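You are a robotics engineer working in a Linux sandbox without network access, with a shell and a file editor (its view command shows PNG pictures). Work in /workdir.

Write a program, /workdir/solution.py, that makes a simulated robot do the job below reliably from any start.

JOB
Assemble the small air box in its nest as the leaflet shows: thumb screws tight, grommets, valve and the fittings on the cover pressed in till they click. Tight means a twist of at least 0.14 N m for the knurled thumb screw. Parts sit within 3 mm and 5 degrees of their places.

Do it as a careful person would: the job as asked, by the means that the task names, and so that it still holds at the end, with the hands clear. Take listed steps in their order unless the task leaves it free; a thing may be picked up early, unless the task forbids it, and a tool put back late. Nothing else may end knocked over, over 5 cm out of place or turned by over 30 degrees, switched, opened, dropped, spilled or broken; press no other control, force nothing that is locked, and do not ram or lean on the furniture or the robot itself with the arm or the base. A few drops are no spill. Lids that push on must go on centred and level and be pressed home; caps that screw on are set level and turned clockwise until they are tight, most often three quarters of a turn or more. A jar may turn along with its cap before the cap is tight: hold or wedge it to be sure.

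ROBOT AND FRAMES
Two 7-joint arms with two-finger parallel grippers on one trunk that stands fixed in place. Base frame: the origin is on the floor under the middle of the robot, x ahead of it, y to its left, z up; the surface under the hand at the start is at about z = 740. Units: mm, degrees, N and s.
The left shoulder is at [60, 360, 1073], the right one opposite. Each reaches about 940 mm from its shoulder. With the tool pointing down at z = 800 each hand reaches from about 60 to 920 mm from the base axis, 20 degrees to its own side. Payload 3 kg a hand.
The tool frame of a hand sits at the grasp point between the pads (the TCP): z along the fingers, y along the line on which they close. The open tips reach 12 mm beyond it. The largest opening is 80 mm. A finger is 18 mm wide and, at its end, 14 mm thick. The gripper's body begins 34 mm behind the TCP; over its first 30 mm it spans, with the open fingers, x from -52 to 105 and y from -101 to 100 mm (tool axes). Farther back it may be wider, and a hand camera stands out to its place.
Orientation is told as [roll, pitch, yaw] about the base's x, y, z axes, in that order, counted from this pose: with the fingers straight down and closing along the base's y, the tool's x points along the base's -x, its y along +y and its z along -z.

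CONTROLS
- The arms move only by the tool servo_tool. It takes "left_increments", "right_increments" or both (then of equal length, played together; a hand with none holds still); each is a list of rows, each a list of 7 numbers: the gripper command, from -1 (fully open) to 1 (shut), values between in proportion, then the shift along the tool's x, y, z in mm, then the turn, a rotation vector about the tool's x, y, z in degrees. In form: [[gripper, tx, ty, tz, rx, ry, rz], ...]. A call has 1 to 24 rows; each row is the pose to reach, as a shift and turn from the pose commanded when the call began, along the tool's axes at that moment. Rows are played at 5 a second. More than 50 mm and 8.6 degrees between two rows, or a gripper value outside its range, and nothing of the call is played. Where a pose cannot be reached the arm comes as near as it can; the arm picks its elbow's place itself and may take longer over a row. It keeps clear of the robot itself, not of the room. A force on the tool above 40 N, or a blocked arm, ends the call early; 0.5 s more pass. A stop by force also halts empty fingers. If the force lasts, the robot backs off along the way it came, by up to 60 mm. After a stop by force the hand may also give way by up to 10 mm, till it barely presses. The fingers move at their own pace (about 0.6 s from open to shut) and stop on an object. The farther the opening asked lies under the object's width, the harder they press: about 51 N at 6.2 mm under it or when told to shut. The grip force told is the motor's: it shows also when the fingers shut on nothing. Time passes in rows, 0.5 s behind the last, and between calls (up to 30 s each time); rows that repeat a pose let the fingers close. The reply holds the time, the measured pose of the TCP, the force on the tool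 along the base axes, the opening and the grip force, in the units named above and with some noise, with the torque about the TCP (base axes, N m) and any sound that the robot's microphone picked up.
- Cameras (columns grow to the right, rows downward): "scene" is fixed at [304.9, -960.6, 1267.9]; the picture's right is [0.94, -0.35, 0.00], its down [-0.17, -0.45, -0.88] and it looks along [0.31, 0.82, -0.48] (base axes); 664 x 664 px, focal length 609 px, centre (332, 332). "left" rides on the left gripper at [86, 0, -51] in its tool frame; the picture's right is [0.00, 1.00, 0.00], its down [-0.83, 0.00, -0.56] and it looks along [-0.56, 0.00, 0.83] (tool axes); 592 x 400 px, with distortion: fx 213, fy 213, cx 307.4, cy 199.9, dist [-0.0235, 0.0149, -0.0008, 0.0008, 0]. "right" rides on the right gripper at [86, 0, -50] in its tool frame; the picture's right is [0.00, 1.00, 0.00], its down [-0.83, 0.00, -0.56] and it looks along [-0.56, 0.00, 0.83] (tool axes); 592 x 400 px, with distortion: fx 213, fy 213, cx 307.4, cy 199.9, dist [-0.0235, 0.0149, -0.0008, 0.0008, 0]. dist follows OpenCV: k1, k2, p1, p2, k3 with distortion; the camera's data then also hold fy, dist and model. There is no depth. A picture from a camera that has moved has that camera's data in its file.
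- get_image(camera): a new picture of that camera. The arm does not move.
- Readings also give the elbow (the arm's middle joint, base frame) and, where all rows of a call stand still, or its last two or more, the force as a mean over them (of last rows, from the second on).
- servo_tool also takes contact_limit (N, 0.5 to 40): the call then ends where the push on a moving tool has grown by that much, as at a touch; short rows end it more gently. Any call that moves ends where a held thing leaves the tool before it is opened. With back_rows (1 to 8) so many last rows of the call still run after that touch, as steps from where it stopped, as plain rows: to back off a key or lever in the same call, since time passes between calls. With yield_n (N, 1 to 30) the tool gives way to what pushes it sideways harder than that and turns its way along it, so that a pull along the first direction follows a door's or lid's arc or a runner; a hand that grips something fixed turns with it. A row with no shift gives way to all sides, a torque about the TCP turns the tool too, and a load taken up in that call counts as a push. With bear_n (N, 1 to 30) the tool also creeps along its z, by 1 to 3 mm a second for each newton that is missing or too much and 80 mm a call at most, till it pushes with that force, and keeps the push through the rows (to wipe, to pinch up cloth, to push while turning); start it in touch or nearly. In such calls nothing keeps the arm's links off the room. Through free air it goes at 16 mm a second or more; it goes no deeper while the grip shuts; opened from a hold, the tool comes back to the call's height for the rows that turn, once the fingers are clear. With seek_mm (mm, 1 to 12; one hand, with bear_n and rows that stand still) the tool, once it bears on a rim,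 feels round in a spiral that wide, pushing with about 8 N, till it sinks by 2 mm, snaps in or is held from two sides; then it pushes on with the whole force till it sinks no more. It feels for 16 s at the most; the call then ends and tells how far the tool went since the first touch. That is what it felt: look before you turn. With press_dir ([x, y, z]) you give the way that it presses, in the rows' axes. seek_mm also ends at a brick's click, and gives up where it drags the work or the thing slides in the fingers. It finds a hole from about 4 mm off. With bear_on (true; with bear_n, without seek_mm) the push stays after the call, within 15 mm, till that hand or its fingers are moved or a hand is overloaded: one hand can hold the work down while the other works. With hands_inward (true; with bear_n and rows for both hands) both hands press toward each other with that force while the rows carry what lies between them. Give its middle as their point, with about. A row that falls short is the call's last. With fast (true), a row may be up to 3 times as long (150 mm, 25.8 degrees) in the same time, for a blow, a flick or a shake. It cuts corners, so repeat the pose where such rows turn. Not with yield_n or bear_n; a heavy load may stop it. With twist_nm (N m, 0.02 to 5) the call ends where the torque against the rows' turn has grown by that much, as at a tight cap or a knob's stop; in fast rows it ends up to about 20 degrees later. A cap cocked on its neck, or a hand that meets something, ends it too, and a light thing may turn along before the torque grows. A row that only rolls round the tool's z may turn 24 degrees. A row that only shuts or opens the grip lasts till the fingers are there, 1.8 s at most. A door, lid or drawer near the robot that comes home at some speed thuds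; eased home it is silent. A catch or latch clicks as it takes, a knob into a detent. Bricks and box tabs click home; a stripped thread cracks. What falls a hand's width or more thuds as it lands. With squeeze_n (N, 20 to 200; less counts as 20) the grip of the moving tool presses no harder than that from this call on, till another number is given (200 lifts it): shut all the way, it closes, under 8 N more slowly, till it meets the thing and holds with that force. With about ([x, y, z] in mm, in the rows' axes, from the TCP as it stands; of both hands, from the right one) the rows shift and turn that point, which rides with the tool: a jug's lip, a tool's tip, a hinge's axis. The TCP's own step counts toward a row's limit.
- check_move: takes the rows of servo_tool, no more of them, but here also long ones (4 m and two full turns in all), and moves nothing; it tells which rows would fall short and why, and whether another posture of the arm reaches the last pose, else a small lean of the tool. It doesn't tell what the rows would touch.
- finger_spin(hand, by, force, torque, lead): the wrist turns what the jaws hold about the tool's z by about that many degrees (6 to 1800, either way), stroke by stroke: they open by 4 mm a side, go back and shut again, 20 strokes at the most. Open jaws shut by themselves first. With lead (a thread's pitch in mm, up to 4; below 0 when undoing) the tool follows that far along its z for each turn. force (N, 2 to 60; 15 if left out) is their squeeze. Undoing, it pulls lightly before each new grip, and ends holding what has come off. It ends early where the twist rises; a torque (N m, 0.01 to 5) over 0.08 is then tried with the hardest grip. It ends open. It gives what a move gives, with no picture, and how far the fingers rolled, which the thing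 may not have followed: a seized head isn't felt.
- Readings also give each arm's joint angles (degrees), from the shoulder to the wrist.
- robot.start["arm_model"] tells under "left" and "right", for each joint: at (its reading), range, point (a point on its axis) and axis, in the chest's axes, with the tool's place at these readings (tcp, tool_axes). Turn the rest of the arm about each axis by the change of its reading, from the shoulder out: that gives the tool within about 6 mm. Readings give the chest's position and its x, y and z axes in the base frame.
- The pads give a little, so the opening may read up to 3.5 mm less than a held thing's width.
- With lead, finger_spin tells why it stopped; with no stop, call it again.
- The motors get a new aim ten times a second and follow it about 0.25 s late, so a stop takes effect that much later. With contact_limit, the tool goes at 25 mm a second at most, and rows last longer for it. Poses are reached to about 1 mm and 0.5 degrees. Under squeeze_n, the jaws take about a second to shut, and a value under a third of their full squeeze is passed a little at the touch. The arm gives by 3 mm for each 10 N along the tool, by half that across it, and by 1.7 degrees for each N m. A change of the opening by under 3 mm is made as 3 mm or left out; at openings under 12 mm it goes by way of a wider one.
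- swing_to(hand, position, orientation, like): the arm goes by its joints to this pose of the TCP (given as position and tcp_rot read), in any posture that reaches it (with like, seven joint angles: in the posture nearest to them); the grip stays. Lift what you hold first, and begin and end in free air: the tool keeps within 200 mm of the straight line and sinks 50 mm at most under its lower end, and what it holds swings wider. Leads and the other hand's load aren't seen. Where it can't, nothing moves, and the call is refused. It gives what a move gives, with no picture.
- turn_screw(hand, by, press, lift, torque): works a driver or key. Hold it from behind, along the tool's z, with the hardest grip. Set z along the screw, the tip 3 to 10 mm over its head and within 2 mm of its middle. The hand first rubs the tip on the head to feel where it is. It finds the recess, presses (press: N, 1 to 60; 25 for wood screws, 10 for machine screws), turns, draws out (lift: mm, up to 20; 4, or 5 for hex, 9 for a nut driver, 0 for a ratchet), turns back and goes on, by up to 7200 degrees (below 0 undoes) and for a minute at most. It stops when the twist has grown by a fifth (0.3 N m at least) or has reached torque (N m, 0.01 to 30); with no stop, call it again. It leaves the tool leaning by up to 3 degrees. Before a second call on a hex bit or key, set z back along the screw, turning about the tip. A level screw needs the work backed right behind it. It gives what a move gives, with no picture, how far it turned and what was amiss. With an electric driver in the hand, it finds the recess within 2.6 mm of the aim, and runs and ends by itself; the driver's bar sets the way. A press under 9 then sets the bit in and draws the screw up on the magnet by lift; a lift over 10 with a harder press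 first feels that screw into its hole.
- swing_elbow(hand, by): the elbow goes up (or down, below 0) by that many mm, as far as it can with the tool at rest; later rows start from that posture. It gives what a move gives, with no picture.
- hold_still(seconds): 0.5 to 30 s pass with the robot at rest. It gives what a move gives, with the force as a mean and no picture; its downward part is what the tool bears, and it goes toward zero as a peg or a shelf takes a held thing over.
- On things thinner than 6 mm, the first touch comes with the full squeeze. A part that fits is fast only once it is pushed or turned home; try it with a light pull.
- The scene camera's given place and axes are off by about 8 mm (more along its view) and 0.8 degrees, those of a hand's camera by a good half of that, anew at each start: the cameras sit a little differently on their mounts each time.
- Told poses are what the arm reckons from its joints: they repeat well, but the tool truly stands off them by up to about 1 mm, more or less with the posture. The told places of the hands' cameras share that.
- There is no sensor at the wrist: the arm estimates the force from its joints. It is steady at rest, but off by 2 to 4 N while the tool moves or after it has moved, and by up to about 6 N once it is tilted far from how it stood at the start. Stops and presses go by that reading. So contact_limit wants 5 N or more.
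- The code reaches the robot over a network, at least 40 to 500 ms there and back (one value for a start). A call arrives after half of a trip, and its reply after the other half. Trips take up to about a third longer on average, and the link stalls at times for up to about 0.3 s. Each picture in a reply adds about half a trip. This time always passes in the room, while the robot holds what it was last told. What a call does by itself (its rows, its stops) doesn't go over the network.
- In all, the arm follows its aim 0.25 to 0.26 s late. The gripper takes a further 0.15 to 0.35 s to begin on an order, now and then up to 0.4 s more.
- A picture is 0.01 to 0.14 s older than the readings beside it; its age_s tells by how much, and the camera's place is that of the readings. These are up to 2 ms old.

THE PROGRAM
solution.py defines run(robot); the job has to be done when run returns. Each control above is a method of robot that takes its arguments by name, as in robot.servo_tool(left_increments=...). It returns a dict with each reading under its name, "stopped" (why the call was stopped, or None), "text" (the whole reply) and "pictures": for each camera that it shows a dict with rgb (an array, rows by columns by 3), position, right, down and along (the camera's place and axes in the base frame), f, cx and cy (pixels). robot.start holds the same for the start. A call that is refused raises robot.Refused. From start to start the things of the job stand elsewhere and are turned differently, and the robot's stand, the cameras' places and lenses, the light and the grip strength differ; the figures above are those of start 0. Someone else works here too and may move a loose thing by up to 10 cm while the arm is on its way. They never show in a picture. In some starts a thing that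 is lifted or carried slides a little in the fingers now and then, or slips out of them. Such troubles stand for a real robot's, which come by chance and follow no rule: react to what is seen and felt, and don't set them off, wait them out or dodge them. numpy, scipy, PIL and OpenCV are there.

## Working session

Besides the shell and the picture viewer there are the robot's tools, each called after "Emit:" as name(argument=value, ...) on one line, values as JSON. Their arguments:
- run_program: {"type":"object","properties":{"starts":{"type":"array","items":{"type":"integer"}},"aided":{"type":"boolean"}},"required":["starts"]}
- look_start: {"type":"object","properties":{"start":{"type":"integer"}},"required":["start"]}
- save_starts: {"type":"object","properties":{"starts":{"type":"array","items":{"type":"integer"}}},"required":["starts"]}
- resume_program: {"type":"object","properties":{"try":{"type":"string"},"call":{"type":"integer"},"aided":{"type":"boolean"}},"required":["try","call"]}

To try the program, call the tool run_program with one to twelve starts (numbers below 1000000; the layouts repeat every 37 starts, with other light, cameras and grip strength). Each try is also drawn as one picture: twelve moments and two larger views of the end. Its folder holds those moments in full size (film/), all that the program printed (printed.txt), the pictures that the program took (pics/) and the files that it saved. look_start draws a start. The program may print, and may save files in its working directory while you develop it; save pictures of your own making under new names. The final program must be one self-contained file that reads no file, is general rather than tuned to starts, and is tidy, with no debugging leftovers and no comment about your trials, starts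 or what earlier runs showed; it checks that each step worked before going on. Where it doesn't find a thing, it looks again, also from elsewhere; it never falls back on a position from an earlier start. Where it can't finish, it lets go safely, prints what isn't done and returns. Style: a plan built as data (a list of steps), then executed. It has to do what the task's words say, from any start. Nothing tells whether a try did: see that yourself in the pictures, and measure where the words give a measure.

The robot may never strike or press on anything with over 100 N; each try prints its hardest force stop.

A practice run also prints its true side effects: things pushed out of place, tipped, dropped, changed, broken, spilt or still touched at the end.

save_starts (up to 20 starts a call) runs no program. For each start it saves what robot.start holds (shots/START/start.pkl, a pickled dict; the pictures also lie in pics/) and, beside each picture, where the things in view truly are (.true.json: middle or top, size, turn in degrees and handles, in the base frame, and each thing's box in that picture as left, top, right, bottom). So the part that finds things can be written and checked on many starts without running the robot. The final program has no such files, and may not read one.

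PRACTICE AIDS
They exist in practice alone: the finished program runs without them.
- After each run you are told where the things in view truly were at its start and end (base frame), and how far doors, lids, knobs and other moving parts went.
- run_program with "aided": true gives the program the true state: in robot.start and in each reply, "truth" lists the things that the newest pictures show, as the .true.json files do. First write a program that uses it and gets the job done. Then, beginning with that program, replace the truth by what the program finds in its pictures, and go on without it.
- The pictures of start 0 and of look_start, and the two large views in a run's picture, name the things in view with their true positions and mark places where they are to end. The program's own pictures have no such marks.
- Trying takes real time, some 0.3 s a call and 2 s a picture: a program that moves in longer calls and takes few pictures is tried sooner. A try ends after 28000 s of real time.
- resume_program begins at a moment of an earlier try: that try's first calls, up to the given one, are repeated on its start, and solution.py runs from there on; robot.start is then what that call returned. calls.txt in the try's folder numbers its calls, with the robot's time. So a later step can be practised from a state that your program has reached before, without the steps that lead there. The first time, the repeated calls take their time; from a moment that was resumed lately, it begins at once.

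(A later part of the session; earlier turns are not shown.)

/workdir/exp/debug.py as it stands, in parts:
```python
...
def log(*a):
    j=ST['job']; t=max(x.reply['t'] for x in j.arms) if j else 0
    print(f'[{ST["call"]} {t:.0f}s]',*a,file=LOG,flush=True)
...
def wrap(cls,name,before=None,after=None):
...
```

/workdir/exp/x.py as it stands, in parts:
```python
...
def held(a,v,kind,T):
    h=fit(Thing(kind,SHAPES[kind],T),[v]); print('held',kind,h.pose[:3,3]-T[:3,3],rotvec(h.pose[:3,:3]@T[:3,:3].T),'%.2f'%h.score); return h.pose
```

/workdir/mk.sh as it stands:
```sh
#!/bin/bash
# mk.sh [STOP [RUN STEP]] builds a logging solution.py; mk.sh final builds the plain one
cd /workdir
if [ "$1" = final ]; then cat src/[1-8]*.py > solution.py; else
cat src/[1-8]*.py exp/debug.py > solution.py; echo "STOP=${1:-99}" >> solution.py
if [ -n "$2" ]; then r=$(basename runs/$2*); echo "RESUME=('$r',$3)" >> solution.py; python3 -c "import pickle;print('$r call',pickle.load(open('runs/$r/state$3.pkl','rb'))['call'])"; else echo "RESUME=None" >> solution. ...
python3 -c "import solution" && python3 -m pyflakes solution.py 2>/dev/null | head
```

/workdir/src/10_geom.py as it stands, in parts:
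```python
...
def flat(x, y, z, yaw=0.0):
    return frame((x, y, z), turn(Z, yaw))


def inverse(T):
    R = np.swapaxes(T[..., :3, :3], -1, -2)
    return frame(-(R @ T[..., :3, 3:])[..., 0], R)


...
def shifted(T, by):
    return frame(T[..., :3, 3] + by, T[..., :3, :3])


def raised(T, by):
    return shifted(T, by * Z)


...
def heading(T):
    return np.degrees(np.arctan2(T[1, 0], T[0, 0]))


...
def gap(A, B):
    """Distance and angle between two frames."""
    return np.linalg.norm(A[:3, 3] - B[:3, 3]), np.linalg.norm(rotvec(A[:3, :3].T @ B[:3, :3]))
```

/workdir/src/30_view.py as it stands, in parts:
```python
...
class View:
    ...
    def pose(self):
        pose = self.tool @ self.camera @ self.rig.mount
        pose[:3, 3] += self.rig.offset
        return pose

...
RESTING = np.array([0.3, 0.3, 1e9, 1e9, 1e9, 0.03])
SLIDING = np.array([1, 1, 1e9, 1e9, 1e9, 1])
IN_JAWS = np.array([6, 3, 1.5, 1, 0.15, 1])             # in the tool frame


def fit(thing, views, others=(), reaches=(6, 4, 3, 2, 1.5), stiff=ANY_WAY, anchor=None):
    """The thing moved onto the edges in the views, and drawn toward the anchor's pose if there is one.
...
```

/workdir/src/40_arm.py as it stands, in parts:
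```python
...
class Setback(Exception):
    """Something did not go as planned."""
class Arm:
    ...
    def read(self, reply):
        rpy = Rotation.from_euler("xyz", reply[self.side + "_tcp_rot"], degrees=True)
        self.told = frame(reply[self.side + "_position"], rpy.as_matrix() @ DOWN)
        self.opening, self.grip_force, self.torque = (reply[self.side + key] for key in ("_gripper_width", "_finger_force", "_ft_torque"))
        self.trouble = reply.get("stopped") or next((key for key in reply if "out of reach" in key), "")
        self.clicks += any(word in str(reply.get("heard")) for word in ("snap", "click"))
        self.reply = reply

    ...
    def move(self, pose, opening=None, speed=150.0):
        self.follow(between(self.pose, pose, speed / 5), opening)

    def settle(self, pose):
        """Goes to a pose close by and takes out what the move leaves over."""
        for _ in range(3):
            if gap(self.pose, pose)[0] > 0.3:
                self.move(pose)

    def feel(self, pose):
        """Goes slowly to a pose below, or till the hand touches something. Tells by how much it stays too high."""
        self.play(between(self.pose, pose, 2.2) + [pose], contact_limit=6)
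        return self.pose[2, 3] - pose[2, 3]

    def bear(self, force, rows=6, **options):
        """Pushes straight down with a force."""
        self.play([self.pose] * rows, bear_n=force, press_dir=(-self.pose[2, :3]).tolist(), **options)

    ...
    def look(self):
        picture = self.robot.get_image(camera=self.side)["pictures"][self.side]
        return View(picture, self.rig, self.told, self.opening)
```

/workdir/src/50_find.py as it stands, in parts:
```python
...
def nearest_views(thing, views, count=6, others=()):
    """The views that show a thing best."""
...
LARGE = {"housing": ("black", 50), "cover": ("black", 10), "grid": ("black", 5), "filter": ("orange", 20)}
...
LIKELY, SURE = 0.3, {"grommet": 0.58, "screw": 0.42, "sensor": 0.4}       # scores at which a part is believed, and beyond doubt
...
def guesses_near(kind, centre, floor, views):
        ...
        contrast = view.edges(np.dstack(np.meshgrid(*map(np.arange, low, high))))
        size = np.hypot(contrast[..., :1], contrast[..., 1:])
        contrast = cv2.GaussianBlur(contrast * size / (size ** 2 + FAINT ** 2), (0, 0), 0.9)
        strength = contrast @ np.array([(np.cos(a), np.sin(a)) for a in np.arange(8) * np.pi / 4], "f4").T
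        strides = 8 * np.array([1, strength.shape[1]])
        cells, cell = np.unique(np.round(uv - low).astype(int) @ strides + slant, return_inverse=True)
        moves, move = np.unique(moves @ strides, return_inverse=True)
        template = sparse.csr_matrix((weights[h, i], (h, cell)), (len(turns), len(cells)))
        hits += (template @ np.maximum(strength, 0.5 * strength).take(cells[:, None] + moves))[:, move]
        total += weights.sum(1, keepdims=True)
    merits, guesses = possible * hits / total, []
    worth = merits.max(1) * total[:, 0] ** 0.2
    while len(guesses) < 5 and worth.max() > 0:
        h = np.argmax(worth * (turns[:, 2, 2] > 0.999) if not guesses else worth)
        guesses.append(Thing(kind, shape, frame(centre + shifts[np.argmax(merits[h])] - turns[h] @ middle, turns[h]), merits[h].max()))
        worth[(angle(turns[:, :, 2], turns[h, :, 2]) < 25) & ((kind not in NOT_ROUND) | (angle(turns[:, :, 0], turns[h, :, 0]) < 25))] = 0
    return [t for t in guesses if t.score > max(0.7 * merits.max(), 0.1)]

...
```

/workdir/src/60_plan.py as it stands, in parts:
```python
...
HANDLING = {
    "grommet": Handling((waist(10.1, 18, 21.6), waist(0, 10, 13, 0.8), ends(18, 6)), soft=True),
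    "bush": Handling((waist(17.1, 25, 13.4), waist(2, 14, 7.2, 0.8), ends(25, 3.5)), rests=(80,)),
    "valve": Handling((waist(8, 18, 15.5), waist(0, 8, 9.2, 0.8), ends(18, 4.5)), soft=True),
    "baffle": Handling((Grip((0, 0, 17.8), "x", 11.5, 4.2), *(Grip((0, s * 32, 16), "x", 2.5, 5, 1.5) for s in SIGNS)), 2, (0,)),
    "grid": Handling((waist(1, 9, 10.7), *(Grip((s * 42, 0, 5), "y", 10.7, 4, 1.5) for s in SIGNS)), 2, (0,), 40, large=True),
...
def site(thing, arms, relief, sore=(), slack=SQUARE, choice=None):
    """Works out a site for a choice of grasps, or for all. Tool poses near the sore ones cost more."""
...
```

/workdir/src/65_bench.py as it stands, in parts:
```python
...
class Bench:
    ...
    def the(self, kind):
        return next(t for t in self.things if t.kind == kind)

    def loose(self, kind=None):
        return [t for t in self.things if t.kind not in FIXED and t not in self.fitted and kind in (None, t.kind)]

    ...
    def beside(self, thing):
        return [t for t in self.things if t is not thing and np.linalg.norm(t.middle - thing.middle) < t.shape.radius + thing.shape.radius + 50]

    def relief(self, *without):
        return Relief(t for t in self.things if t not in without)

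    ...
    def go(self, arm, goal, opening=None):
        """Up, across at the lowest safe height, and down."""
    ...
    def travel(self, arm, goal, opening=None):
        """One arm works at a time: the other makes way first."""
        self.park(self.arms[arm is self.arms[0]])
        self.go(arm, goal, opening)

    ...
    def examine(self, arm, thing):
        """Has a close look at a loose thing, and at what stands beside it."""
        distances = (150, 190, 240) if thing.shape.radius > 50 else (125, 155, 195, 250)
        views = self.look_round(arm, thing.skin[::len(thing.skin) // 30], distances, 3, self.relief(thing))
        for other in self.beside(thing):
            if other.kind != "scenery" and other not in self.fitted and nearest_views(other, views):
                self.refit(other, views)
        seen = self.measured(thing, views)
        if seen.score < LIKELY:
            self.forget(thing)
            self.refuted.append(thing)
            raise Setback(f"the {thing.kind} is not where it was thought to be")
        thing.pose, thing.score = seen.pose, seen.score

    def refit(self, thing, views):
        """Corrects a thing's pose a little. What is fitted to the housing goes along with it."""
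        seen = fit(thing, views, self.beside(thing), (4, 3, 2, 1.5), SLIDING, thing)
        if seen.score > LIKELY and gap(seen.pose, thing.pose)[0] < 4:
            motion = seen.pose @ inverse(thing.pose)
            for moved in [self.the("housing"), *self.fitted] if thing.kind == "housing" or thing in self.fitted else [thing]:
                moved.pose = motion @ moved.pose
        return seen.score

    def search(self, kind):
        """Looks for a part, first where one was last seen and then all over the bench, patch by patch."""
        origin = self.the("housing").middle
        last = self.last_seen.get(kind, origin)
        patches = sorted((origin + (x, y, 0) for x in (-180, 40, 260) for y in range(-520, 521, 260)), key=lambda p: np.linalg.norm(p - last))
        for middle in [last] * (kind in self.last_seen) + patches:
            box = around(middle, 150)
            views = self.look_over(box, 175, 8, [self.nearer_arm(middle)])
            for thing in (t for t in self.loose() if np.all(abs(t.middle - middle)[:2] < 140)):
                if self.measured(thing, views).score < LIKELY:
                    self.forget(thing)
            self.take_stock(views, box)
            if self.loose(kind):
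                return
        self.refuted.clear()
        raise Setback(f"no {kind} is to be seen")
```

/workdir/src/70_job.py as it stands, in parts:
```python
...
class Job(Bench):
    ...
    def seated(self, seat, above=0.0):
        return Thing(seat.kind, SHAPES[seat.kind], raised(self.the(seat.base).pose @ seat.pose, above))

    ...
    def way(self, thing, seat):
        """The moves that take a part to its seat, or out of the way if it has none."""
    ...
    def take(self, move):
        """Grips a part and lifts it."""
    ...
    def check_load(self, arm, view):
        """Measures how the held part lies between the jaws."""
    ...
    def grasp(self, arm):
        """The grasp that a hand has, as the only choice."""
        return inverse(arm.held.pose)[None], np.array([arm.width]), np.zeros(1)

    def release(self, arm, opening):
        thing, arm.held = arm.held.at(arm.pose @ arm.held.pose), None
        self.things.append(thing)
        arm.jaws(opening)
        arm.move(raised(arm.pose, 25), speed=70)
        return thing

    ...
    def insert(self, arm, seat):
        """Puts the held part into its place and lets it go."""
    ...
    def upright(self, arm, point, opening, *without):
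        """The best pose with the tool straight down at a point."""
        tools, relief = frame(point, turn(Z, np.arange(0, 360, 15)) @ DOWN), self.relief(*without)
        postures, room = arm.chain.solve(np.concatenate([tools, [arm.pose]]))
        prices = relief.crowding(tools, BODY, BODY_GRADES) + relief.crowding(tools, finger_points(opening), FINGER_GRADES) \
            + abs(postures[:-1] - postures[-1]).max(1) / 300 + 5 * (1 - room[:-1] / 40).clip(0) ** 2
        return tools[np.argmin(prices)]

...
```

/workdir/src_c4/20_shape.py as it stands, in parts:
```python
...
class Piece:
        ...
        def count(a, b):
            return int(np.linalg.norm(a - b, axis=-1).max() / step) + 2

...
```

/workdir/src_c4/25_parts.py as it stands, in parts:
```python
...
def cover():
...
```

```bash
cd /workdir && cat src/70_job* src/80_run* exp/debug.py
```

```text
# -------------------------------------------------------------------- the job

@dataclass(frozen=True, eq=False)
class Seat:
    """Where a part goes, in the frame of its base. Heights count from there."""
    kind: str
    base: str
    pose: np.ndarray
    entry: float            # the height at which the part meets the rim of its place
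    let_go: float           # the height at which the jaws may open
    push: float = 0         # the force with which it is pushed home
    clicks: bool = False


class Job(Bench):
    """Picks parts up and fits them."""

    def __init__(self, robot, wanted):
        super().__init__(robot, wanted)
        self.sore, self.filled = [], {}

    def seated(self, seat, above=0.0):
        return Thing(seat.kind, SHAPES[seat.kind], raised(self.the(seat.base).pose @ seat.pose, above))

    def stops(self, kind, relief, arms, choice=None):
        """Sites on the bare table where a part can be set down."""
        x, y = self.the("housing").pose[:2, 3]
        return [site(thing, arms, relief, self.sore, LEANING, choice)
                for spot in free_spots(kind, self.arms, relief, (x - 240, x + 100, y - 450, y + 450), 2) for thing in resting(kind, spot)]

    def way(self, thing, seat):
        """The moves that take a part to its seat, or out of the way if it has none."""
        relief = self.relief()
        start = [site(thing, self.arms, relief, self.sore)]
        if not seat:
            return cheapest_way(start, self.stops(thing.kind, relief, self.arms))
        end = [site(self.seated(seat, seat.let_go), self.arms, relief, self.sore)]
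        way = cheapest_way(start, end)
        return way if way and way[0].price < 5 else cheapest_way(start, end, self.stops(thing.kind, relief, self.arms))

    def choose(self, seat):
        """The part that is easiest to take to a seat, and an arm for it."""
        if not self.loose(seat.kind):
            self.search(seat.kind)
        relief = self.relief()
        end = site(self.seated(seat, seat.let_go), self.arms, relief)
        moves = [Move(site(thing, self.arms, relief, self.sore), end) for thing in self.loose(seat.kind)]
        move = min(moves, key=lambda m: min(m.price, m.start.prices.min() + 6, 99) - 3 * m.start.thing.score)
        return move.start.thing, self.arms[move.arm] if move.price < np.inf else self.nearer_arm(move.start.thing.middle)

    def take(self, move):
        """Grips a part and lifts it."""
        arm, thing, handling = self.arms[move.arm], move.start.thing, HANDLING[move.start.thing.kind]
        self.travel(arm, raised(move.take, 35), move.opening)
        seen = fit(thing, [arm.look()], self.beside(thing), (5, 3, 2, 1.5), SLIDING, thing)
        if seen.score < 0.15:
            raise Setback(f"the {thing.kind} has moved")
        tool = shifted(move.take, 0.6 * (seen.middle - thing.middle))
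        self.sore.append(tool)
        arm.settle(raised(tool, 28))
        if arm.feel(tool) > 2:
            raise Setback(f"the hand met something on its way to the {thing.kind}")
        arm.jaws(move.width - 3.5 if handling.soft else 0, squeeze_n=handling.squeeze)
        if not -4.5 < arm.opening - move.width < 2.5:
            arm.jaws(move.opening)
            raise Setback(f"the jaws did not close on the {thing.kind} as planned")
        self.things.remove(thing)
        arm.held, arm.width = thing.at(shifted(inverse(move.grasp), (tool - arm.pose)[2, 3] * arm.pose[2, :3])), move.width
        arm.move(raised(arm.pose, 35), speed=70)
        self.check_load(arm, arm.look())
        self.sore.pop()
        return arm

    def check_load(self, arm, view):
        """Measures how the held part lies between the jaws."""
        held, view = arm.held, view.from_tool()
        slides = [held.pose] + [shifted(held.pose, d * way) for d in (-3, 3, 7) for way in (Z, -arm.pose[2, :3])] \
            + [twisted(held.pose, turn(Y, a), 7 * Z) for a in (-14, 14)]
        fits = [fit(held.at(T), [view], (), (4, 3, 2, 1.5), IN_JAWS, held.at(T)) for T in slides]
        best = max(fits, key=lambda t: t.score * (1.2 if t is fits[0] else 1))
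        if best.score > 0.2:
            arm.held = best
        elif arm.grip_force < 3 or arm.opening < arm.width - 5:
            raise Setback(f"the {held.kind} is not in the hand")

    def grasp(self, arm):
        """The grasp that a hand has, as the only choice."""
        return inverse(arm.held.pose)[None], np.array([arm.width]), np.zeros(1)

    def release(self, arm, opening):
        thing, arm.held = arm.held.at(arm.pose @ arm.held.pose), None
        self.things.append(thing)
        arm.jaws(opening)
        arm.move(raised(arm.pose, 25), speed=70)
        return thing

    def set_down(self, arm, end=None):
        """Sets the held part on the table: at a planned site if that will do, else at the easiest."""
        relief, choice = self.relief(), self.grasp(arm)
        sites = [site(end.thing, [arm], relief, self.sore, LEANING, choice)] if end else []
        if not sites or sites[0].prices.min() > 8:
            sites += self.stops(arm.held.kind, relief, [arm], choice)
        best = min(sites, key=lambda s: s.prices.min(), default=None)
        if not best or best.prices.min() == np.inf:
            raise Setback(f"there is no place for the {arm.held.kind}")
        self.travel(arm, raised(best.tools[0, 0], 14))
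        arm.feel(raised(best.tools[0, 0], -2))
        return self.release(arm, best.openings[0, 0])

    def insert(self, arm, seat):
        """Puts the held part into its place and lets it go."""
        base, hover = self.the(seat.base), seat.entry + 14
        target = site(self.seated(seat, seat.let_go), [arm], self.relief(), self.sore, choice=self.grasp(arm))
        if target.prices.min() == np.inf:
            raise Setback(f"the {seat.kind} can't be fitted with this grasp")
        home = inverse(base.pose) @ raised(target.tools[0, 0], -seat.let_go) @ arm.held.pose

        def tool(above):
            return raised(base.pose @ home @ inverse(arm.held.pose), above)

        self.travel(arm, tool(hover))
        for _ in range(3):
            for _ in range(3):
                view = arm.look()
                self.check_load(arm, view)
                if seat.kind not in LARGE:
                    self.refit(base, [view])
                miss = gap(arm.pose, tool(hover))
                arm.settle(tool(hover))
                if miss[0] < 1.5 and miss[1] < 2:
                    break
            arm.feel(tool(seat.let_go - 1.5))
            if arm.pose[2, 3] > tool(seat.entry - 2.5)[2, 3] or seat.clicks and arm.pose[2, 3] > tool(seat.let_go + 1)[2, 3]:
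                arm.bear(20 if seat.clicks else 10, 3, seek_mm=3)
            if arm.pose[2, 3] < tool(seat.entry - (0.5 if seat.clicks else 2))[2, 3]:
                return self.release(arm, target.openings[0, 0])
            arm.move(tool(hover), speed=70)
        self.sore.append(tool(seat.let_go))
        raise Setback(f"the {seat.kind} does not go in")

    def upright(self, arm, point, opening, *without):
        """The best pose with the tool straight down at a point."""
        tools, relief = frame(point, turn(Z, np.arange(0, 360, 15)) @ DOWN), self.relief(*without)
        postures, room = arm.chain.solve(np.concatenate([tools, [arm.pose]]))
        prices = relief.crowding(tools, BODY, BODY_GRADES) + relief.crowding(tools, finger_points(opening), FINGER_GRADES) \
            + abs(postures[:-1] - postures[-1]).max(1) / 300 + 5 * (1 - room[:-1] / 40).clip(0) ** 2
        return tools[np.argmin(prices)]

    def press(self, arm, thing, seat, clicks):
        """Pushes a part home with the shut fingertips, harder and harder till it has clicked."""
        top = place(self.seated(seat).pose, (0, 0, thing.shape.skin[:, 2].max()))
        tool = self.upright(arm, top + TIP * Z, 0, thing)
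        self.travel(arm, raised(tool, seat.entry + 5), 0)
        arm.feel(raised(tool, -4))
        if arm.pose[2, 3] - tool[2, 3] > -3:
            arm.bear(seat.push, 8)
        for pace in (1, 2.5, 4.5) if seat.clicks else ():
            if arm.clicks == clicks or arm.pose[2, 3] - tool[2, 3] > 3:
                arm.bear(15)
                arm.play([raised(arm.pose, -depth) for depth in np.arange(pace, 16, pace)])
                arm.bear(8)
        high = arm.pose[2, 3] - tool[2, 3]
        arm.move(raised(tool, 25), speed=70)
        if abs(high) > (3.5 if arm.clicks > clicks else 2.4):
            raise Setback(f"the {seat.kind} does not sit as deep as it should")

    def check_seat(self, arm, thing, seat):
        """Looks whether a part lies as it should on its base."""
        views = self.look_round(arm, thing.skin[::len(thing.skin) // 30], (140, 180, 230), 3, self.relief(thing))
        self.refit(self.the(seat.base), views)
        seen = fit(thing, views, self.beside(thing))
        thing.pose = seen.pose
        symmetry = HANDLING[seat.kind].symmetry
        misses = [gap(seen.pose, self.seated(seat).pose @ flat(0, 0, 0, k * 360 / symmetry)) for k in range(symmetry)]
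        distance, turned = min(misses, key=lambda miss: miss[1])
        if seen.score < 0.2 or distance > 2 or turned > (1.5 if thing.shape.radius > 50 else 3):
            raise Setback(f"the {seat.kind} lies {distance:.1f} mm and {turned:.1f} degrees off its place")

    def clear_off(self, thing):
        """Sets aside what lies on a large part."""
        outline = cv2.convexHull(thing.skin[:, :2].astype("f4"))
        for rider in (t for t in self.loose() if t.kind in SMALL):
            if max(cv2.pointPolygonTest(outline, tuple(p[:2]), True) for p in rider.skin[::5]) > 1:
                self.examine(self.nearer_arm(rider.middle), rider)
                self.carry(rider, None)

    def carry(self, thing, seat):
        """Takes a part to its seat, by way of the table if one grasp won't do. Gives the arm and the part."""
        for _ in range(5):
            way = self.way(thing, seat)
            if not way:
                raise Setback(f"there is no way to grip the {thing.kind}")
            arm = self.arms[way[0].arm]
            if seat and len(way) == 1:
                if seat.kind in LARGE:      # it will hide its base, so that is looked at first
                    self.travel(arm, raised(way[0].give, 60), 80)
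                    self.refit(self.the(seat.base), [arm.look()])
                return arm, self.insert(self.take(way[0]), seat)
            thing = self.set_down(self.take(way[0]), way[0].end)
            self.examine(self.arms[way[len(way) > 1].arm], thing)
            if not seat:
                return arm, thing
        raise Setback(f"the {thing.kind} does not come to lie as needed")

    def fit_part(self, seat):
        thing, arm = self.choose(seat)
        self.examine(arm, thing)
        if thing.kind in LARGE:
            self.clear_off(thing)
        clicks = {arm: arm.clicks for arm in self.arms}
        arm, thing = self.carry(thing, seat)
        if seat.push:
            self.press(arm, thing, seat, clicks[arm])
            thing.pose = raised(thing.pose, self.seated(seat).pose[2, 3] - thing.pose[2, 3])
        if HANDLING[seat.kind].symmetry <= 2:
            self.check_seat(arm, thing, seat)
        self.fitted.append(thing)
        self.filled[seat] = thing, arm

    def over_screw(self, seat):
        """Brings the open jaws round the head of a screw."""
        (screw, arm), cover = self.filled[seat], self.the("cover")
        head = inverse(cover.pose) @ self.upright(arm, place(screw.pose, (0, 0, 43.5)), 32, screw)
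        self.travel(arm, raised(cover.pose @ head, 30), 32)
        self.refit(cover, [arm.look()])
        arm.settle(raised(cover.pose @ head, 18))
        if arm.feel(cover.pose @ head) > 3:
            raise Setback("the hand met something on its way to a screw")
        return arm

    def run_down(self, seat):
        """Spins a screw in till it bears on the cover."""
        arm, screw = self.over_screw(seat), self.filled[seat][0]
        for _ in range(4):
            arm.read(arm.robot.finger_spin(hand=arm.side, by=1800, force=15, torque=0.18, lead=0.8))
            if "twist" in arm.trouble:
                break
        else:
            raise Setback("a screw does not draw tight")
        arm.jaws(32)
        screw.pose = self.seated(seat, -5.5).pose

    def tighten(self, seat):
        """Gives a screw a last turn with the hardest grip."""
        arm = self.over_screw(seat)
        for _ in range(6):
            start = arm.pose
            arm.jaws(0, squeeze_n=200)
            arm.play([start @ flat(0, 0, 0, a) for a in range(3, 46, 3)], twist_nm=0.3)
            tight = bool(arm.trouble)
            if tight:
                arm.play([arm.pose @ flat(0, 0, 0, a) for a in (3, 6, 9, 9)])
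            twist = -np.mean([arm.jaws(0) or arm.torque[2] for _ in range(4)])
            arm.jaws(32)
            twist += np.mean([arm.jaws(32) or arm.torque[2] for _ in range(4)])
            print("   twist", round(twist, 3), tight)
            arm.move(start)
            if tight:
                return
        raise Setback("a screw does not get tight")

    def recover(self):
        """After a setback: hands up, and what they hold back on the table."""
        for arm in self.arms:
            if arm.held:
                try:
                    arm.play(between(arm.pose, raised(arm.pose, 20), 14))
                    self.check_load(arm, arm.look())
                    self.set_down(arm)
                except Setback:
                    if arm.held:
                        self.last_seen[arm.held.kind], arm.held = place(arm.pose, arm.held.middle), None
                        self.refuted.clear()
            if arm.pose[2, 3] < TABLE + 160:
                arm.play(between(arm.pose, raised(arm.pose, 30), 14))

# ------------------------------------------------------------------- the plan

GROMMETS = [Seat("grommet", "housing", flat(*ear, 17), 7.8, 3, 30, True) for ear in EARS]
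BUSHES = [Seat("bush", "housing", flat(*ear, 18.5), 16.9, 7, 12) for ear in EARS]
SCREWS = [Seat("screw", "cover", flat(*LUGS[k], -0.6), 10.6, 1) for k in (0, 3, 1, 2)]

PLAN = [
    *((Job.fit_part, seat) for seat in GROMMETS + BUSHES),
    (Job.fit_part, Seat("baffle", "housing", flat(-18, 0, 11), 22.3, 1)),
    (Job.fit_part, Seat("valve", "housing", flat(*VALVE_BOSS, 12), 7.3, 1, 30, True)),
    (Job.fit_part, Seat("grid", "housing", flat(0, 0, 33.7), 28.3, 1)),
    (Job.fit_part, Seat("filter", "housing", flat(0, 0, 44), 18, 1)),
    (Job.fit_part, Seat("cover", "housing", flat(0, 0, 63.1), 4.5, 0.5)),
    *((action, seat) for seat in SCREWS for action in (Job.fit_part, Job.run_down)),
    *((Job.tighten, seat) for seat in SCREWS),
    (Job.fit_part, Seat("bung", "cover", flat(*BUNG_BOSS, 24), 7.5, 2, 30, True)),
    (Job.fit_part, Seat("elbow", "cover", flat(*ELBOW_BOSS, 24, 180), 7.5, 2, 30, True)),
    (Job.fit_part, Seat("sensor", "cover", flat(*SENSOR_BOSS, 25.1, -90), 6.6, 2, 30, True)),
    (Job.fit_part, Seat("straightener", "cover", flat(*TUBE, 43.9), 13.7, 2, 8)),
    (Job.fit_part, Seat("cap", "cover", flat(*TUBE, 48.1), 9.5, 2, 30, True)),
]
ATTEMPTS = 8


def attempt(job, action, *arguments):
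    """Carries out a step, anew after each setback. False if it can't be done."""
    for _ in range(ATTEMPTS):
        try:
            action(job, *arguments)
            return True
        except (Setback, job.arms[0].robot.Refused) as setback:
            print(f"{action.__name__}: {setback}")
            job.recover()
    return False


def run(robot):
    job = Job(robot, Counter(seat.kind for action, seat in PLAN if action is Job.fit_part))
    to_do = list(PLAN)
    if attempt(job, Job.survey):
        while to_do and attempt(job, *to_do[0]):
            to_do.pop(0)
    for arm in job.arms:
        attempt(job, Job.park, arm)
    print("Not done: " + ", ".join(f"{action.__name__} ({seat.kind})" for action, seat in to_do) if to_do else "The air box is assembled.")

# ======================= development only =======================
import pickle,time,os,resource,sys
np.set_printoptions(precision=1,suppress=True,linewidth=200)
LOG=open('log.txt','w'); ST=dict(call=0,job=None,views=[],step=-1)
def log(*a):
    j=ST['job']; t=max(x.reply['t'] for x in j.arms) if j else 0
    print(f'[{ST["call"]} {t:.0f}s]',*a,file=LOG,flush=True)
class Counting:
    def __init__(s,r): s.r=r; s.start=r.start; s.Refused=r.Refused
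    def __getattr__(s,n):
        def f(**k):
            ST['call']+=1; r=getattr(s.r,n)(**k)
            if r.get('heard'): log('     heard',r['heard'])
            if r.get('stopped') and 'changed by as much' not in r['stopped']: log('     stopped:',r['stopped'][:200])
            for key in r:
                if 'out of reach' in key: log('     ',key,r[key])
            return r
        return f
def loc(p): return place(inverse(ST['job'].the('housing').pose),p)
def dT(T):
    R=T[:3,:3]; l=angle(R[:,2],-Z); return f"{'u' if R[2,0]>0 else 'd'}{l:.0f}"+(f"r{abs(angle(R[:,1],Z)-90):.0f}" if abs(R[2,1])>.1 else '')+f"y{heading(T@frame(R=DOWN)):.0f}"
def dt(t): return f'{t.kind}{t.middle} t{tilt(t.pose):.0f} s{t.score:.2f}'
def wrap(cls,name,before=None,after=None):
    f=getattr(cls,name)
    @functools.wraps(f)
    def g(*a,**k):
        c=before(*a,**k) if before else None
        r=f(*a,**k)
        if after: after(c,r,*a,**k)
        return r
    setattr(cls,name,g)
def _look(c,v,arm):
    j=ST['job']; v.call=ST['call']
    ST['views'].append(dict(call=ST['call'],side=arm.side,tool=arm.told,opening=arm.opening,mount=(arm.rig.mount,arm.rig.offset),who=sys._getframe(2).f_code.co_name,
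        things=[(t.kind,t.pose.astype('f4')) for t in j.things],held=arm.held and (arm.held.kind,arm.held.pose)))
    with open('looks.pkl','ab') as f: pickle.dump(ST['views'].pop(),f)
wrap(Arm,'look',after=_look)
wrap(Arm,'feel',after=lambda c,r,arm,T:log(f'    feel {r:.1f} z{arm.pose[2,3]:.1f} xy{(arm.pose-T)[:2,3]}','touch' if arm.trouble else ''))
wrap(Arm,'bear',lambda arm,*a,**k:arm.pose,lambda c,r,arm,*a,**k:log(f'    bear{a}{k or ""} d{(arm.pose-c)[:3,3]} z{arm.pose[2,3]:.1f} F{arm.force}'))
wrap(Arm,'read',after=lambda c,r,arm,rep:(setattr(arm,'force',np.array(rep[arm.side+'_force'])),'fingers rolled' in rep and log('    spin',rep['fingers rolled'],f'z{arm.pose[2,3]:.1f}')))
wrap(Bench,'take_stock',lambda j,*a:list(j.things),lambda c,r,j,v,box:log(f'  stock({len(v)} views):',*[dt(t) for t in j.things if t not in c],'| missing',[k for k in j.wanted if j.missing(k)]))
wrap(Bench,'search',lambda j,k:log('  search',k,j.last_seen.get(k)))
wrap(Bench,'measured',after=lambda c,r,j,t,v:log('  measured',dt(r),'local',loc(r.middle),'moved %.1f %.0f'%(np.linalg.norm(r.middle-t.middle),angle(r.pose[:3,2],t.pose[:3,2])),f'(was s{t.score:.2f})'))
wrap(Bench,'refit',lambda j,t,v:t.pose,lambda c,r,j,t,v:t.kind in('housing','cover') and log(f'    refit {t.kind} {(t.pose-c)[:3,3]} {heading(t.pose)-heading(c):.1f} s{r:.2f} n{len(v)}'))
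wrap(Job,'way',after=lambda c,r,j,t,s:log('  way',r and ' > '.join(f'{"LR"[m.arm]} w{m.width:.0f}/{m.opening:.0f} {dT(m.take)}-{dT(m.give)} t{tilt(m.end.thing.pose):.0f} ({m.price:.1f})' for m in r)))
wrap(Job,'check_load',lambda j,arm,v:arm.held,lambda c,r,j,arm,v:log(f'    load {arm.held.middle-c.middle} {rotvec(arm.held.pose[:3,:3]@c.pose[:3,:3].T)}',f's{arm.held.score:.2f}' if arm.held is not c else 'NOFIT',f'w{arm.opening} gf{arm.grip_force}'))
wrap(Job,'press',lambda j,arm,t,s,c:log('  press, top at %.1f'%(j.seated(s).pose[2,3]+t.shape.skin[:,2].max()+TIP)))
wrap(Job,'insert',lambda j,arm,s:log('  insert'))
wrap(Job,'set_down',lambda j,*a:log('  set_down'))
wrap(Job,'release',after=lambda c,r,j,*a:log('  released at',loc(r.pose[:3,3]),'tilt %.1f'%tilt(r.pose)))
wrap(Job,'check_seat',after=lambda c,r,j,arm,t,s:log('  seat ok',(inverse(j.seated(s).pose)@t.pose)[:3,3],'tilt %.1f yaw %.1f'%(tilt(t.pose),heading(inverse(j.seated(s).pose)@t.pose))))
_print=print
def print(*a,**k):
    if 'file' not in k: log('!!',*a)
    _print(*a,**k)
def state(j):
    seats=[s for _,s in PLAN]; ix=j.things.index
    return dict(things=[(t.kind,t.pose,t.score) for t in j.things],fitted=[ix(t) for t in j.fitted],filled=[(seats.index(s),ix(t),j.arms.index(a)) for s,(t,a) in j.filled.items()],mounts=[(a.rig.mount,a.rig.offset) for a in j.arms],sore=j.sore,last=j.last_seen,call=ST['call'],start=ST['start'])
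def restore(j,d):
    j.things=[Thing(k,SHAPES[k],T,s) for k,T,s in d['things']]; j.fitted=[j.things[i] for i in d['fitted']]; j.filled={PLAN[s][1]:(j.things[t],j.arms[a]) for s,t,a in d['filled']}; j.last_seen=d['last']
    for a,m in zip(j.arms,d['mounts']): a.rig.mount,a.rig.offset=m
def run(robot):
    d=RESUME and pickle.load(open(f'/workdir/runs/{RESUME[0]}/state{RESUME[1]}.pkl','rb'))
    if d: robot.start={**d['start'],**robot.start}; ST['call']=d['call']
    ST['start']={k:v for k,v in robot.start.items() if k not in('pictures','truth')}
    if d and 'left_position' not in robot.start: print('no pose')
    job=Job(Counting(robot),Counter(seat.kind for action,seat in PLAN if action is Job.fit_part)); ST['job']=job
    if d: restore(job,d)
    ok=d or attempt(job,Job.survey); log('mounts',*[(a.rig.mount[:3,3],rotvec(a.rig.mount[:3,:3]),a.rig.offset) for a in job.arms])
    for n,(action,seat) in enumerate(PLAN):
        if not ok or n>=STOP: break
        if d and n<RESUME[1]: continue
        job.arms[0].play([job.arms[0].pose]); pickle.dump(state(job),open(f'state{n}.pkl','wb')); log(f'STEP {n} {action.__name__} {seat.kind} cpu {time.process_time():.0f}')
        ok=attempt(job,action,seat)
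    for arm in job.arms: attempt(job,Job.park,arm)
    print('DONE' if ok else f'FAILED at {n-1}',f't={job.arms[1].reply["t"]:.0f} cpu={time.process_time():.0f} mem={resource.getrusage(0).ru_maxrss/1e3:.0f}')
```

```bash
cd /workdir && cp -r src src_c5 && python3 - <<'EOF'
import re
def sub(f,a,b,n=1):
    s=open(f).read(); assert s.count(a)>=1,(f,a); open(f,'w').write(s.replace(a,b) if n==0 else s.replace(a,b,n))
sub('src/50_find.py',"""        hits += (template @ np.maximum(strength, 0.5 * strength).take(cells[:, None] + moves))[:, move]
""","""        strength = np.maximum(strength, 0.5 * strength)
        hits += np.hstack([template @ strength.take(cells[:, None] + moves[k:k + 32]) for k in range(0, len(moves), 32)])[:, move]
""")
sub('src/30_view.py',"SLIDING = np.array([1, 1, 1e9, 1e9, 1e9, 1])\n","SLIDING = np.array([1, 1, 1e9, 1e9, 1e9, 1])\nNEARLY = np.array([3, 3, 10, 1e9, 1e9, 3])\n")
sub('src/65_bench.py',"""        for other in self.beside(thing):
            if other.kind != "scenery" and other not in self.fitted and nearest_views(other, views):
                self.refit(other, views)
""","""        for other in set(self.beside(thing)) & set(self.loose()):
            other.pose = self.sighted(other, views).pose
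""")
s=open('src/65_bench.py').read()
a=s.index("    def refit(self"); b=s.index("    def search(self")
s=s[:a]+'''    def sighted(self, thing, views):
        """A thing whose pose is known well, as the hand sees it from where it is now."""
        seen = fit(thing, views, self.beside(thing), (4, 3, 2, 1.5), NEARLY, thing)
        return seen if seen.score > LIKELY and gap(seen.pose, thing.pose)[0] < 4 else thing

'''+s[b:]
open('src/65_bench.py','w').write(s)
f='src/70_job.py'
sub(f,"tool = shifted(move.take, 0.6 * (seen.middle - thing.middle))","tool = shifted(move.take, 0.75 * (seen.middle - thing.middle))")
sub(f,"if not -4.5 < arm.opening - move.width < 2.5:","if not (-6 if handling.soft else -4.5) < arm.opening - move.width < 2.5:")
s=open(f).read()
a=s.index("    def insert(self"); b=s.index("    def upright(self")
s=s[:a]+'''    def insert(self, arm, seat, base=None):
        """Puts the held part into its place and lets it go. The base is looked at from there, unless it is given."""
        known, hover, hidden = self.the(seat.base), seat.entry + 14, bool(base)
        target = site(self.seated(seat, seat.let_go), [arm], self.relief(), self.sore, choice=self.grasp(arm))
        if target.prices.min() == np.inf:
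            raise Setback(f"the {seat.kind} can't be fitted with this grasp")
        base, home = base or known, inverse(known.pose) @ raised(target.tools[0, 0], -seat.let_go) @ arm.held.pose

        def tool(above):
            return raised(base.pose @ home @ inverse(arm.held.pose), above)

        def high():
            return arm.pose[2, 3] - tool(0)[2, 3]

        self.travel(arm, tool(hover))
        for _ in range(3):
            for _ in range(3):
                view = arm.look()
                self.check_load(arm, view)
                base = base if hidden else self.sighted(known, [view])
                miss = gap(arm.pose, tool(hover))
                arm.settle(tool(hover))
                if miss[0] < 1.5 and miss[1] < 2:
                    break
            arm.feel(tool(seat.let_go - 1.5))
            caught = False
            if high() > seat.let_go + 1.5:
                arm.bear(20 if seat.clicks else 10, 3, seek_mm=3)
                caught = seat.clicks and "sank" in arm.trouble and high() < seat.entry + 1
            if caught or high() < seat.let_go + 2.5:
                return self.release(arm, target.openings[0, 0])
            arm.move(tool(hover), speed=70)
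        self.sore.append(tool(seat.let_go))
        raise Setback(f"the {seat.kind} does not go in")

'''+s[b:]
open(f,'w').write(s)
sub(f,"""        self.refit(self.the(seat.base), views)
        seen = fit(thing, views, self.beside(thing))
        thing.pose = seen.pose
        symmetry = HANDLING[seat.kind].symmetry
        misses = [gap(seen.pose, self.seated(seat).pose @ flat(0, 0, 0, k * 360 / symmetry)) for k in range(symmetry)]
""","""        base, seen = self.the(seat.base), fit(thing, views, self.beside(thing))
        thing.pose, symmetry = base.pose @ inverse(self.sighted(base, views).pose) @ seen.pose, HANDLING[seat.kind].symmetry
        misses = [gap(thing.pose, self.seated(seat).pose @ flat(0, 0, 0, k * 360 / symmetry)) for k in range(symmetry)]
""")
sub(f,"""                if seat.kind in LARGE:      # it will hide its base, so that is looked at first
                    self.travel(arm, raised(way[0].give, 60), 80)
                    self.refit(self.the(seat.base), [arm.look()])
                return arm, self.insert(self.take(way[0]), seat)
""","""                base = None
                if seat.kind in LARGE:      # it will hide its base, so that is looked at first
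                    self.travel(arm, raised(way[0].give, 60), 80)
                    base = self.sighted(self.the(seat.base), [arm.look()])
                return arm, self.insert(self.take(way[0]), seat, base)
""")
sub(f,"""        self.refit(cover, [arm.look()])
        arm.settle(raised(cover.pose @ head, 18))
        if arm.feel(cover.pose @ head) > 3:""","""        head = self.sighted(cover, [arm.look()]).pose @ head
        arm.settle(raised(head, 18))
        if arm.feel(head) > 3:""")
sub('exp/debug.py',"""wrap(Bench,'refit',lambda j,t,v:t.pose,lambda c,r,j,t,v:t.kind in('housing','cover') and log(f'    refit {t.kind} {(t.pose-c)[:3,3]} {heading(t.pose)-heading(c):.1f} s{r:.2f} n{len(v)}'))""",
"""wrap(Bench,'sighted',after=lambda c,r,j,t,v:t.kind in('housing','cover') and log(f'    sighted {t.kind} {(r.pose-t.pose)[:3,3]} {heading(r.pose)-heading(t.pose):.1f} s{r.score:.2f} n{len(v)}' if r is not t else f'    sighted {t.kind} FAILED'))""")
sub('exp/debug.py',"wrap(Job,'insert',lambda j,arm,s:log('  insert'))","wrap(Job,'insert',lambda j,arm,s,b=None:log('  insert'))")
EOF
./mk.sh; cat dev.py 2>/dev/null | head -5; ls tools; cat tools/looks.py
```

```text
all.sh
case.py
crops.py
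dev.py
geo.py
large.py
looks.py
m1.py
m2.py
m3.py
mont.py
orth.py
ov.py
plan.py
show.py
siftcal.py
small.py
truth.py
why.py
from dev import *
import json
def looks(run):
    d=glob.glob(f'/workdir/runs/{run}*')[0]; out=[]
    with open(d+'/looks.pkl','rb') as f:
        while True:
            try: x=pickle.load(f)
            except EOFError: break
            x['dir']=d; out.append(x)
    P=sorted((p for p in glob.glob(d+'/pics/*.png') if re.search(r'/\d+_(left|right).png',p) and '/000_' not in p),key=lambda p:int(p.split('/')[-1].split('_')[0]))
    for x,p in zip(out,P[max(len(P)-len(out),0):] if len(P)>len(out)+1 else P): x['png']=p
    return out
def view_of(x,mount=None):
    p=x['png']; j=json.load(open(p[:-4]+'.json')); j['rgb']=cv2.imread(p)[...,::-1].copy()
    v=View(j,rig_of(x['mount']) if mount is None else mount,x['tool'],x['opening']); v.call=x['call']; v.who=x['who']; v.side=x['side']
    if 'told' in x: v.told=x['told']
    return v
def things_of(x): return [Thing(k,SHAPES[k],T.astype(float),1) for k,T in x['things']]
def held_of(x): return x['held'] and Thing(x['held'][0],SHAPES[x['held'][0]],shifted(x['tool'],rig_of(x['mount']).offset)@x['held'][1])
def dT(T):
    R=T[:3,:3]; l=angle(R[:,2],-Z); return f"{'u' if R[2,0]>0 else 'd'}{l:.0f}"+(f"r{abs(angle(R[:,1],Z)-90):.0f}" if abs(R[2,1])>.1 else '')+f"y{heading(T@frame(R=DOWN)):.0f}"
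def dway(r): return r and ' > '.join(f'{"LR"[m.arm]} w{m.width:.0f}/{m.opening:.0f} {dT(m.take)}-{dT(m.give)} t{tilt(m.end.thing.pose):.0f} ({m.price:.1f})' for m in r)
def fake_job(start,things):
    j=Job(SimpleNamespace(start=start),Counter(seat.kind for action, seat in PLAN if action is Job.fit_part)); j.things=things; return j
def job_at(run,call):
    x=[x for x in looks(run) if x['call']<=call][-1]; return fake_job(pickle.load(open(sorted(glob.glob(x['dir']+'/state*.pkl'))[0],'rb'))['start'],things_of(x))
def dsite(s):
    p=(s.prices+s.grasps[2]).min(0); out={}
    for k in np.argsort(p):
        if p[k]<np.inf: G=s.grasps[0][k]; out.setdefault((round(s.grasps[1][k]),round(np.degrees(np.arctan2(G[2,0],-G[2,2])))),round(p[k],1))
    return ' '.join(f'w{w}a{a}:{v}' for (w,a),v in sorted(out.items()))
```

Emit:
run_program(starts=[0,1,5])

```text
start 0: the program ran to its end; ended at 126 s after 106 calls; force stops 0; side effects: none; picture: runs/025_start0/film.png
truly, at the start (base frame, mm): water baffle middle [625.0, -568.0, 751.0], turned -74.0 degrees; support grid middle [715.0, 354.0, 744.0], turned -97.0 degrees; small filter element middle [417.0, 272.0, 758.0], turned -96.0 degrees; small air box cover middle [539.0, -384.0, 769.0], turned 116.0 degrees; brass bush middle [491.0, -80.0, 752.0], turned 118.0 degrees; brass bush middle [933.0, -365.0, 752.0], turned 106.0 degrees; brass bush middle [645.0, -215.0, 752.0], turned 102.0 degrees; flow straightener middle [809.0, -306.0, 766.0], turned -20.0 degrees; mounting grommet middle [715.0, 353.0, 758.0], turned -49.0 degrees; mounting grommet middle [523.0, 140.0, 749.0], turned 106.0 degrees; mounting grommet middle [818.0, -208.0, 759.0], turned 173.0 degrees; knurled thumb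 screw middle [592.0, 156.0, 748.0], turned -2.0 degrees; knurled thumb screw middle [537.0, 214.0, 748.0], turned 150.0 degrees; knurled thumb screw middle [715.0, -87.0, 751.0], turned 80.0 degrees; knurled thumb screw middle [798.0, -122.0, 765.0], turned -90.0 degrees; drain valve middle [625.0, 108.0, 749.0], turned -91.0 degrees
truly, at the end (base frame, mm): water baffle middle [625.0, -568.0, 751.0], turned -74.0 degrees; support grid middle [715.0, 354.0, 744.0], turned -97.0 degrees; small filter element middle [417.0, 272.0, 758.0], turned -96.0 degrees; small air box cover middle [539.0, -384.0, 769.0], turned 116.0 degrees; brass bush middle [491.0, -80.0, 752.0], turned 118.0 degrees; brass bush middle [933.0, -365.0, 752.0], turned 106.0 degrees; brass bush middle [645.0, -215.0, 752.0], turned 102.0 degrees; flow straightener middle [809.0, -306.0, 766.0], turned -20.0 degrees; mounting grommet middle [715.0, 353.0, 758.0], turned -49.0 degrees; mounting grommet middle [523.0, 140.0, 749.0], turned 106.0 degrees; mounting grommet middle [818.0, -208.0, 759.0], turned 173.0 degrees; knurled thumb screw middle [592.0, 156.0, 748.0], turned -2.0 degrees; knurled thumb screw middle [537.0, 214.0, 748.0], turned 150.0 degrees; knurled thumb screw middle [715.0, -87.0, 751.0], turned 80.0 degrees; knurled thumb screw middle [798.0, -122.0, 765.0], turned -90.0 degrees; drain valve middle [625.0, 108.0, 749.0], turned -91.0 degrees
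survey: no way for the right hand
survey: no way for the right hand
survey: no way for the right hand
survey: no way for the right hand
survey: no way for the right hand
survey: no way for the right hand
survey: no way for the right hand
survey: no way for the right hand
FAILED at -1 t=126 cpu=6 mem=145

start 1: the program ran to its end; ended at 1573 s after 700 calls; force stops 3, the hardest at 40 N; side effects: none; picture: runs/025_start1/film.png
truly, at the start (base frame, mm): water baffle middle [697.0, -282.0, 753.0], turned 0.0 degrees; support grid middle [642.0, 303.0, 744.0], turned -72.0 degrees; small filter element middle [447.0, 255.0, 758.0], turned 63.0 degrees; small air box cover middle [424.0, -340.0, 769.0], turned 167.0 degrees; brass bush middle [755.0, 110.0, 752.0], turned -52.0 degrees; brass bush middle [436.0, 110.0, 752.0], turned -117.0 degrees; brass bush middle [777.0, -339.0, 752.0], turned 170.0 degrees; flow straightener middle [803.0, -460.0, 753.0], turned 122.0 degrees; mounting grommet middle [612.0, 115.0, 749.0], turned 20.0 degrees; mounting grommet middle [691.0, 140.0, 749.0], turned 156.0 degrees; mounting grommet middle [702.0, -26.0, 760.0], turned -90.0 degrees; knurled thumb screw middle [748.0, 22.0, 765.0], turned -90.0 degrees; knurled thumb screw middle [773.0, 216.0, 748.0], turned -115.0 degrees; knurled thumb screw middle [673.0, -72.0, 765.0], turned -109.0 degrees; knurled thumb screw middle [888.0, -347.0, 748.0], turned -46.0 degrees; drain valve middle [669.0, 201.0, 748.0], turned 11.0 degrees
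truly, at the end (base frame, mm): small air box cover middle [559.0, -50.0, 832.0], turned -90.0 degrees; brass bush middle [593.0, -168.0, 771.0], turned -170.0 degrees; brass bush middle [526.0, 69.0, 771.0], turned 36.0 degrees; brass bush middle [525.0, -167.0, 771.0], turned -53.0 degrees; flow straightener middle [803.0, -460.0, 753.0], turned 122.0 degrees; mounting grommet middle [526.0, 68.0, 766.0], turned 29.0 degrees; mounting grommet middle [525.0, -168.0, 766.0], turned 8.0 degrees; mounting grommet middle [593.0, -168.0, 766.0], turned 161.0 degrees; knurled thumb screw middle [636.0, -120.0, 819.0], turned -54.0 degrees; knurled thumb screw middle [482.0, -120.0, 819.0], turned 20.0 degrees; knurled thumb screw middle [483.0, 20.0, 819.0], turned 111.0 degrees; knurled thumb screw middle [888.0, -347.0, 748.0], turned -46.0 degrees; air temperature sensor middle [613.0, -513.0, 749.0], turned -164.0 degrees; breather elbow middle [843.0, -393.0, 748.0], turned -119.0 degrees; outlet dust cap middle [709.0, -382.0, 767.0], turned 180.0 degrees
fit_part: there is no way to grip the screw
fit_part: there is no way to grip the screw
fit_part: there is no way to grip the screw
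fit_part: there is no way to grip the screw
fit_part: there is no way to grip the screw
fit_part: there is no way to grip the screw
fit_part: there is no way to grip the screw
fit_part: there is no way to grip the screw
FAILED at 17 t=1573 cpu=81 mem=328

start 5: the program ran to its end; ended at 127 s after 106 calls; force stops 0; side effects: none; picture: runs/025_start5/film.png
truly, at the start (base frame, mm): water baffle middle [925.0, -331.0, 751.0], turned -1.0 degrees; support grid middle [733.0, 405.0, 744.0], turned -161.0 degrees; small filter element middle [542.0, 282.0, 758.0], turned 89.0 degrees; small air box cover middle [474.0, -317.0, 769.0], turned -138.0 degrees; brass bush middle [717.0, 249.0, 752.0], turned 27.0 degrees; brass bush middle [592.0, -158.0, 752.0], turned 129.0 degrees; brass bush middle [676.0, -161.0, 752.0], turned 112.0 degrees; flow straightener middle [781.0, -320.0, 766.0], turned -90.0 degrees; mounting grommet middle [750.0, 381.0, 749.0], turned 124.0 degrees; mounting grommet middle [728.0, 297.0, 749.0], turned -116.0 degrees; mounting grommet middle [804.0, -157.0, 752.0], turned 7.0 degrees; knurled thumb screw middle [678.0, 173.0, 748.0], turned -66.0 degrees; knurled thumb screw middle [655.0, -212.0, 748.0], turned 63.0 degrees; knurled thumb screw middle [798.0, -24.0, 765.0], turned -90.0 degrees; knurled thumb screw middle [836.0, -230.0, 748.0], turned 57.0 degrees; drain valve middle [718.0, 317.0, 752.0], turned -165.0 degrees
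truly, at the end (base frame, mm): water baffle middle [925.0, -331.0, 751.0], turned -1.0 degrees; support grid middle [733.0, 405.0, 744.0], turned -161.0 degrees; small filter element middle [542.0, 282.0, 758.0], turned 89.0 degrees; small air box cover middle [474.0, -317.0, 769.0], turned -138.0 degrees; brass bush middle [717.0, 249.0, 752.0], turned 27.0 degrees; brass bush middle [592.0, -158.0, 752.0], turned 129.0 degrees; brass bush middle [676.0, -161.0, 752.0], turned 112.0 degrees; flow straightener middle [781.0, -320.0, 766.0], turned -90.0 degrees; mounting grommet middle [750.0, 381.0, 749.0], turned 124.0 degrees; mounting grommet middle [728.0, 297.0, 749.0], turned -116.0 degrees; mounting grommet middle [804.0, -157.0, 752.0], turned 7.0 degrees; knurled thumb screw middle [678.0, 173.0, 748.0], turned -66.0 degrees; knurled thumb screw middle [655.0, -212.0, 748.0], turned 63.0 degrees; knurled thumb screw middle [798.0, -24.0, 765.0], turned -90.0 degrees; knurled thumb screw middle [836.0, -230.0, 748.0], turned 57.0 degrees; drain valve middle [718.0, 317.0, 752.0], turned -165.0 degrees
survey: no way for the right hand
survey: no way for the right hand
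survey: no way for the right hand
survey: no way for the right hand
survey: no way for the right hand
survey: no way for the right hand
survey: no way for the right hand
survey: no way for the right hand
FAILED at -1 t=127 cpu=5 mem=146
```

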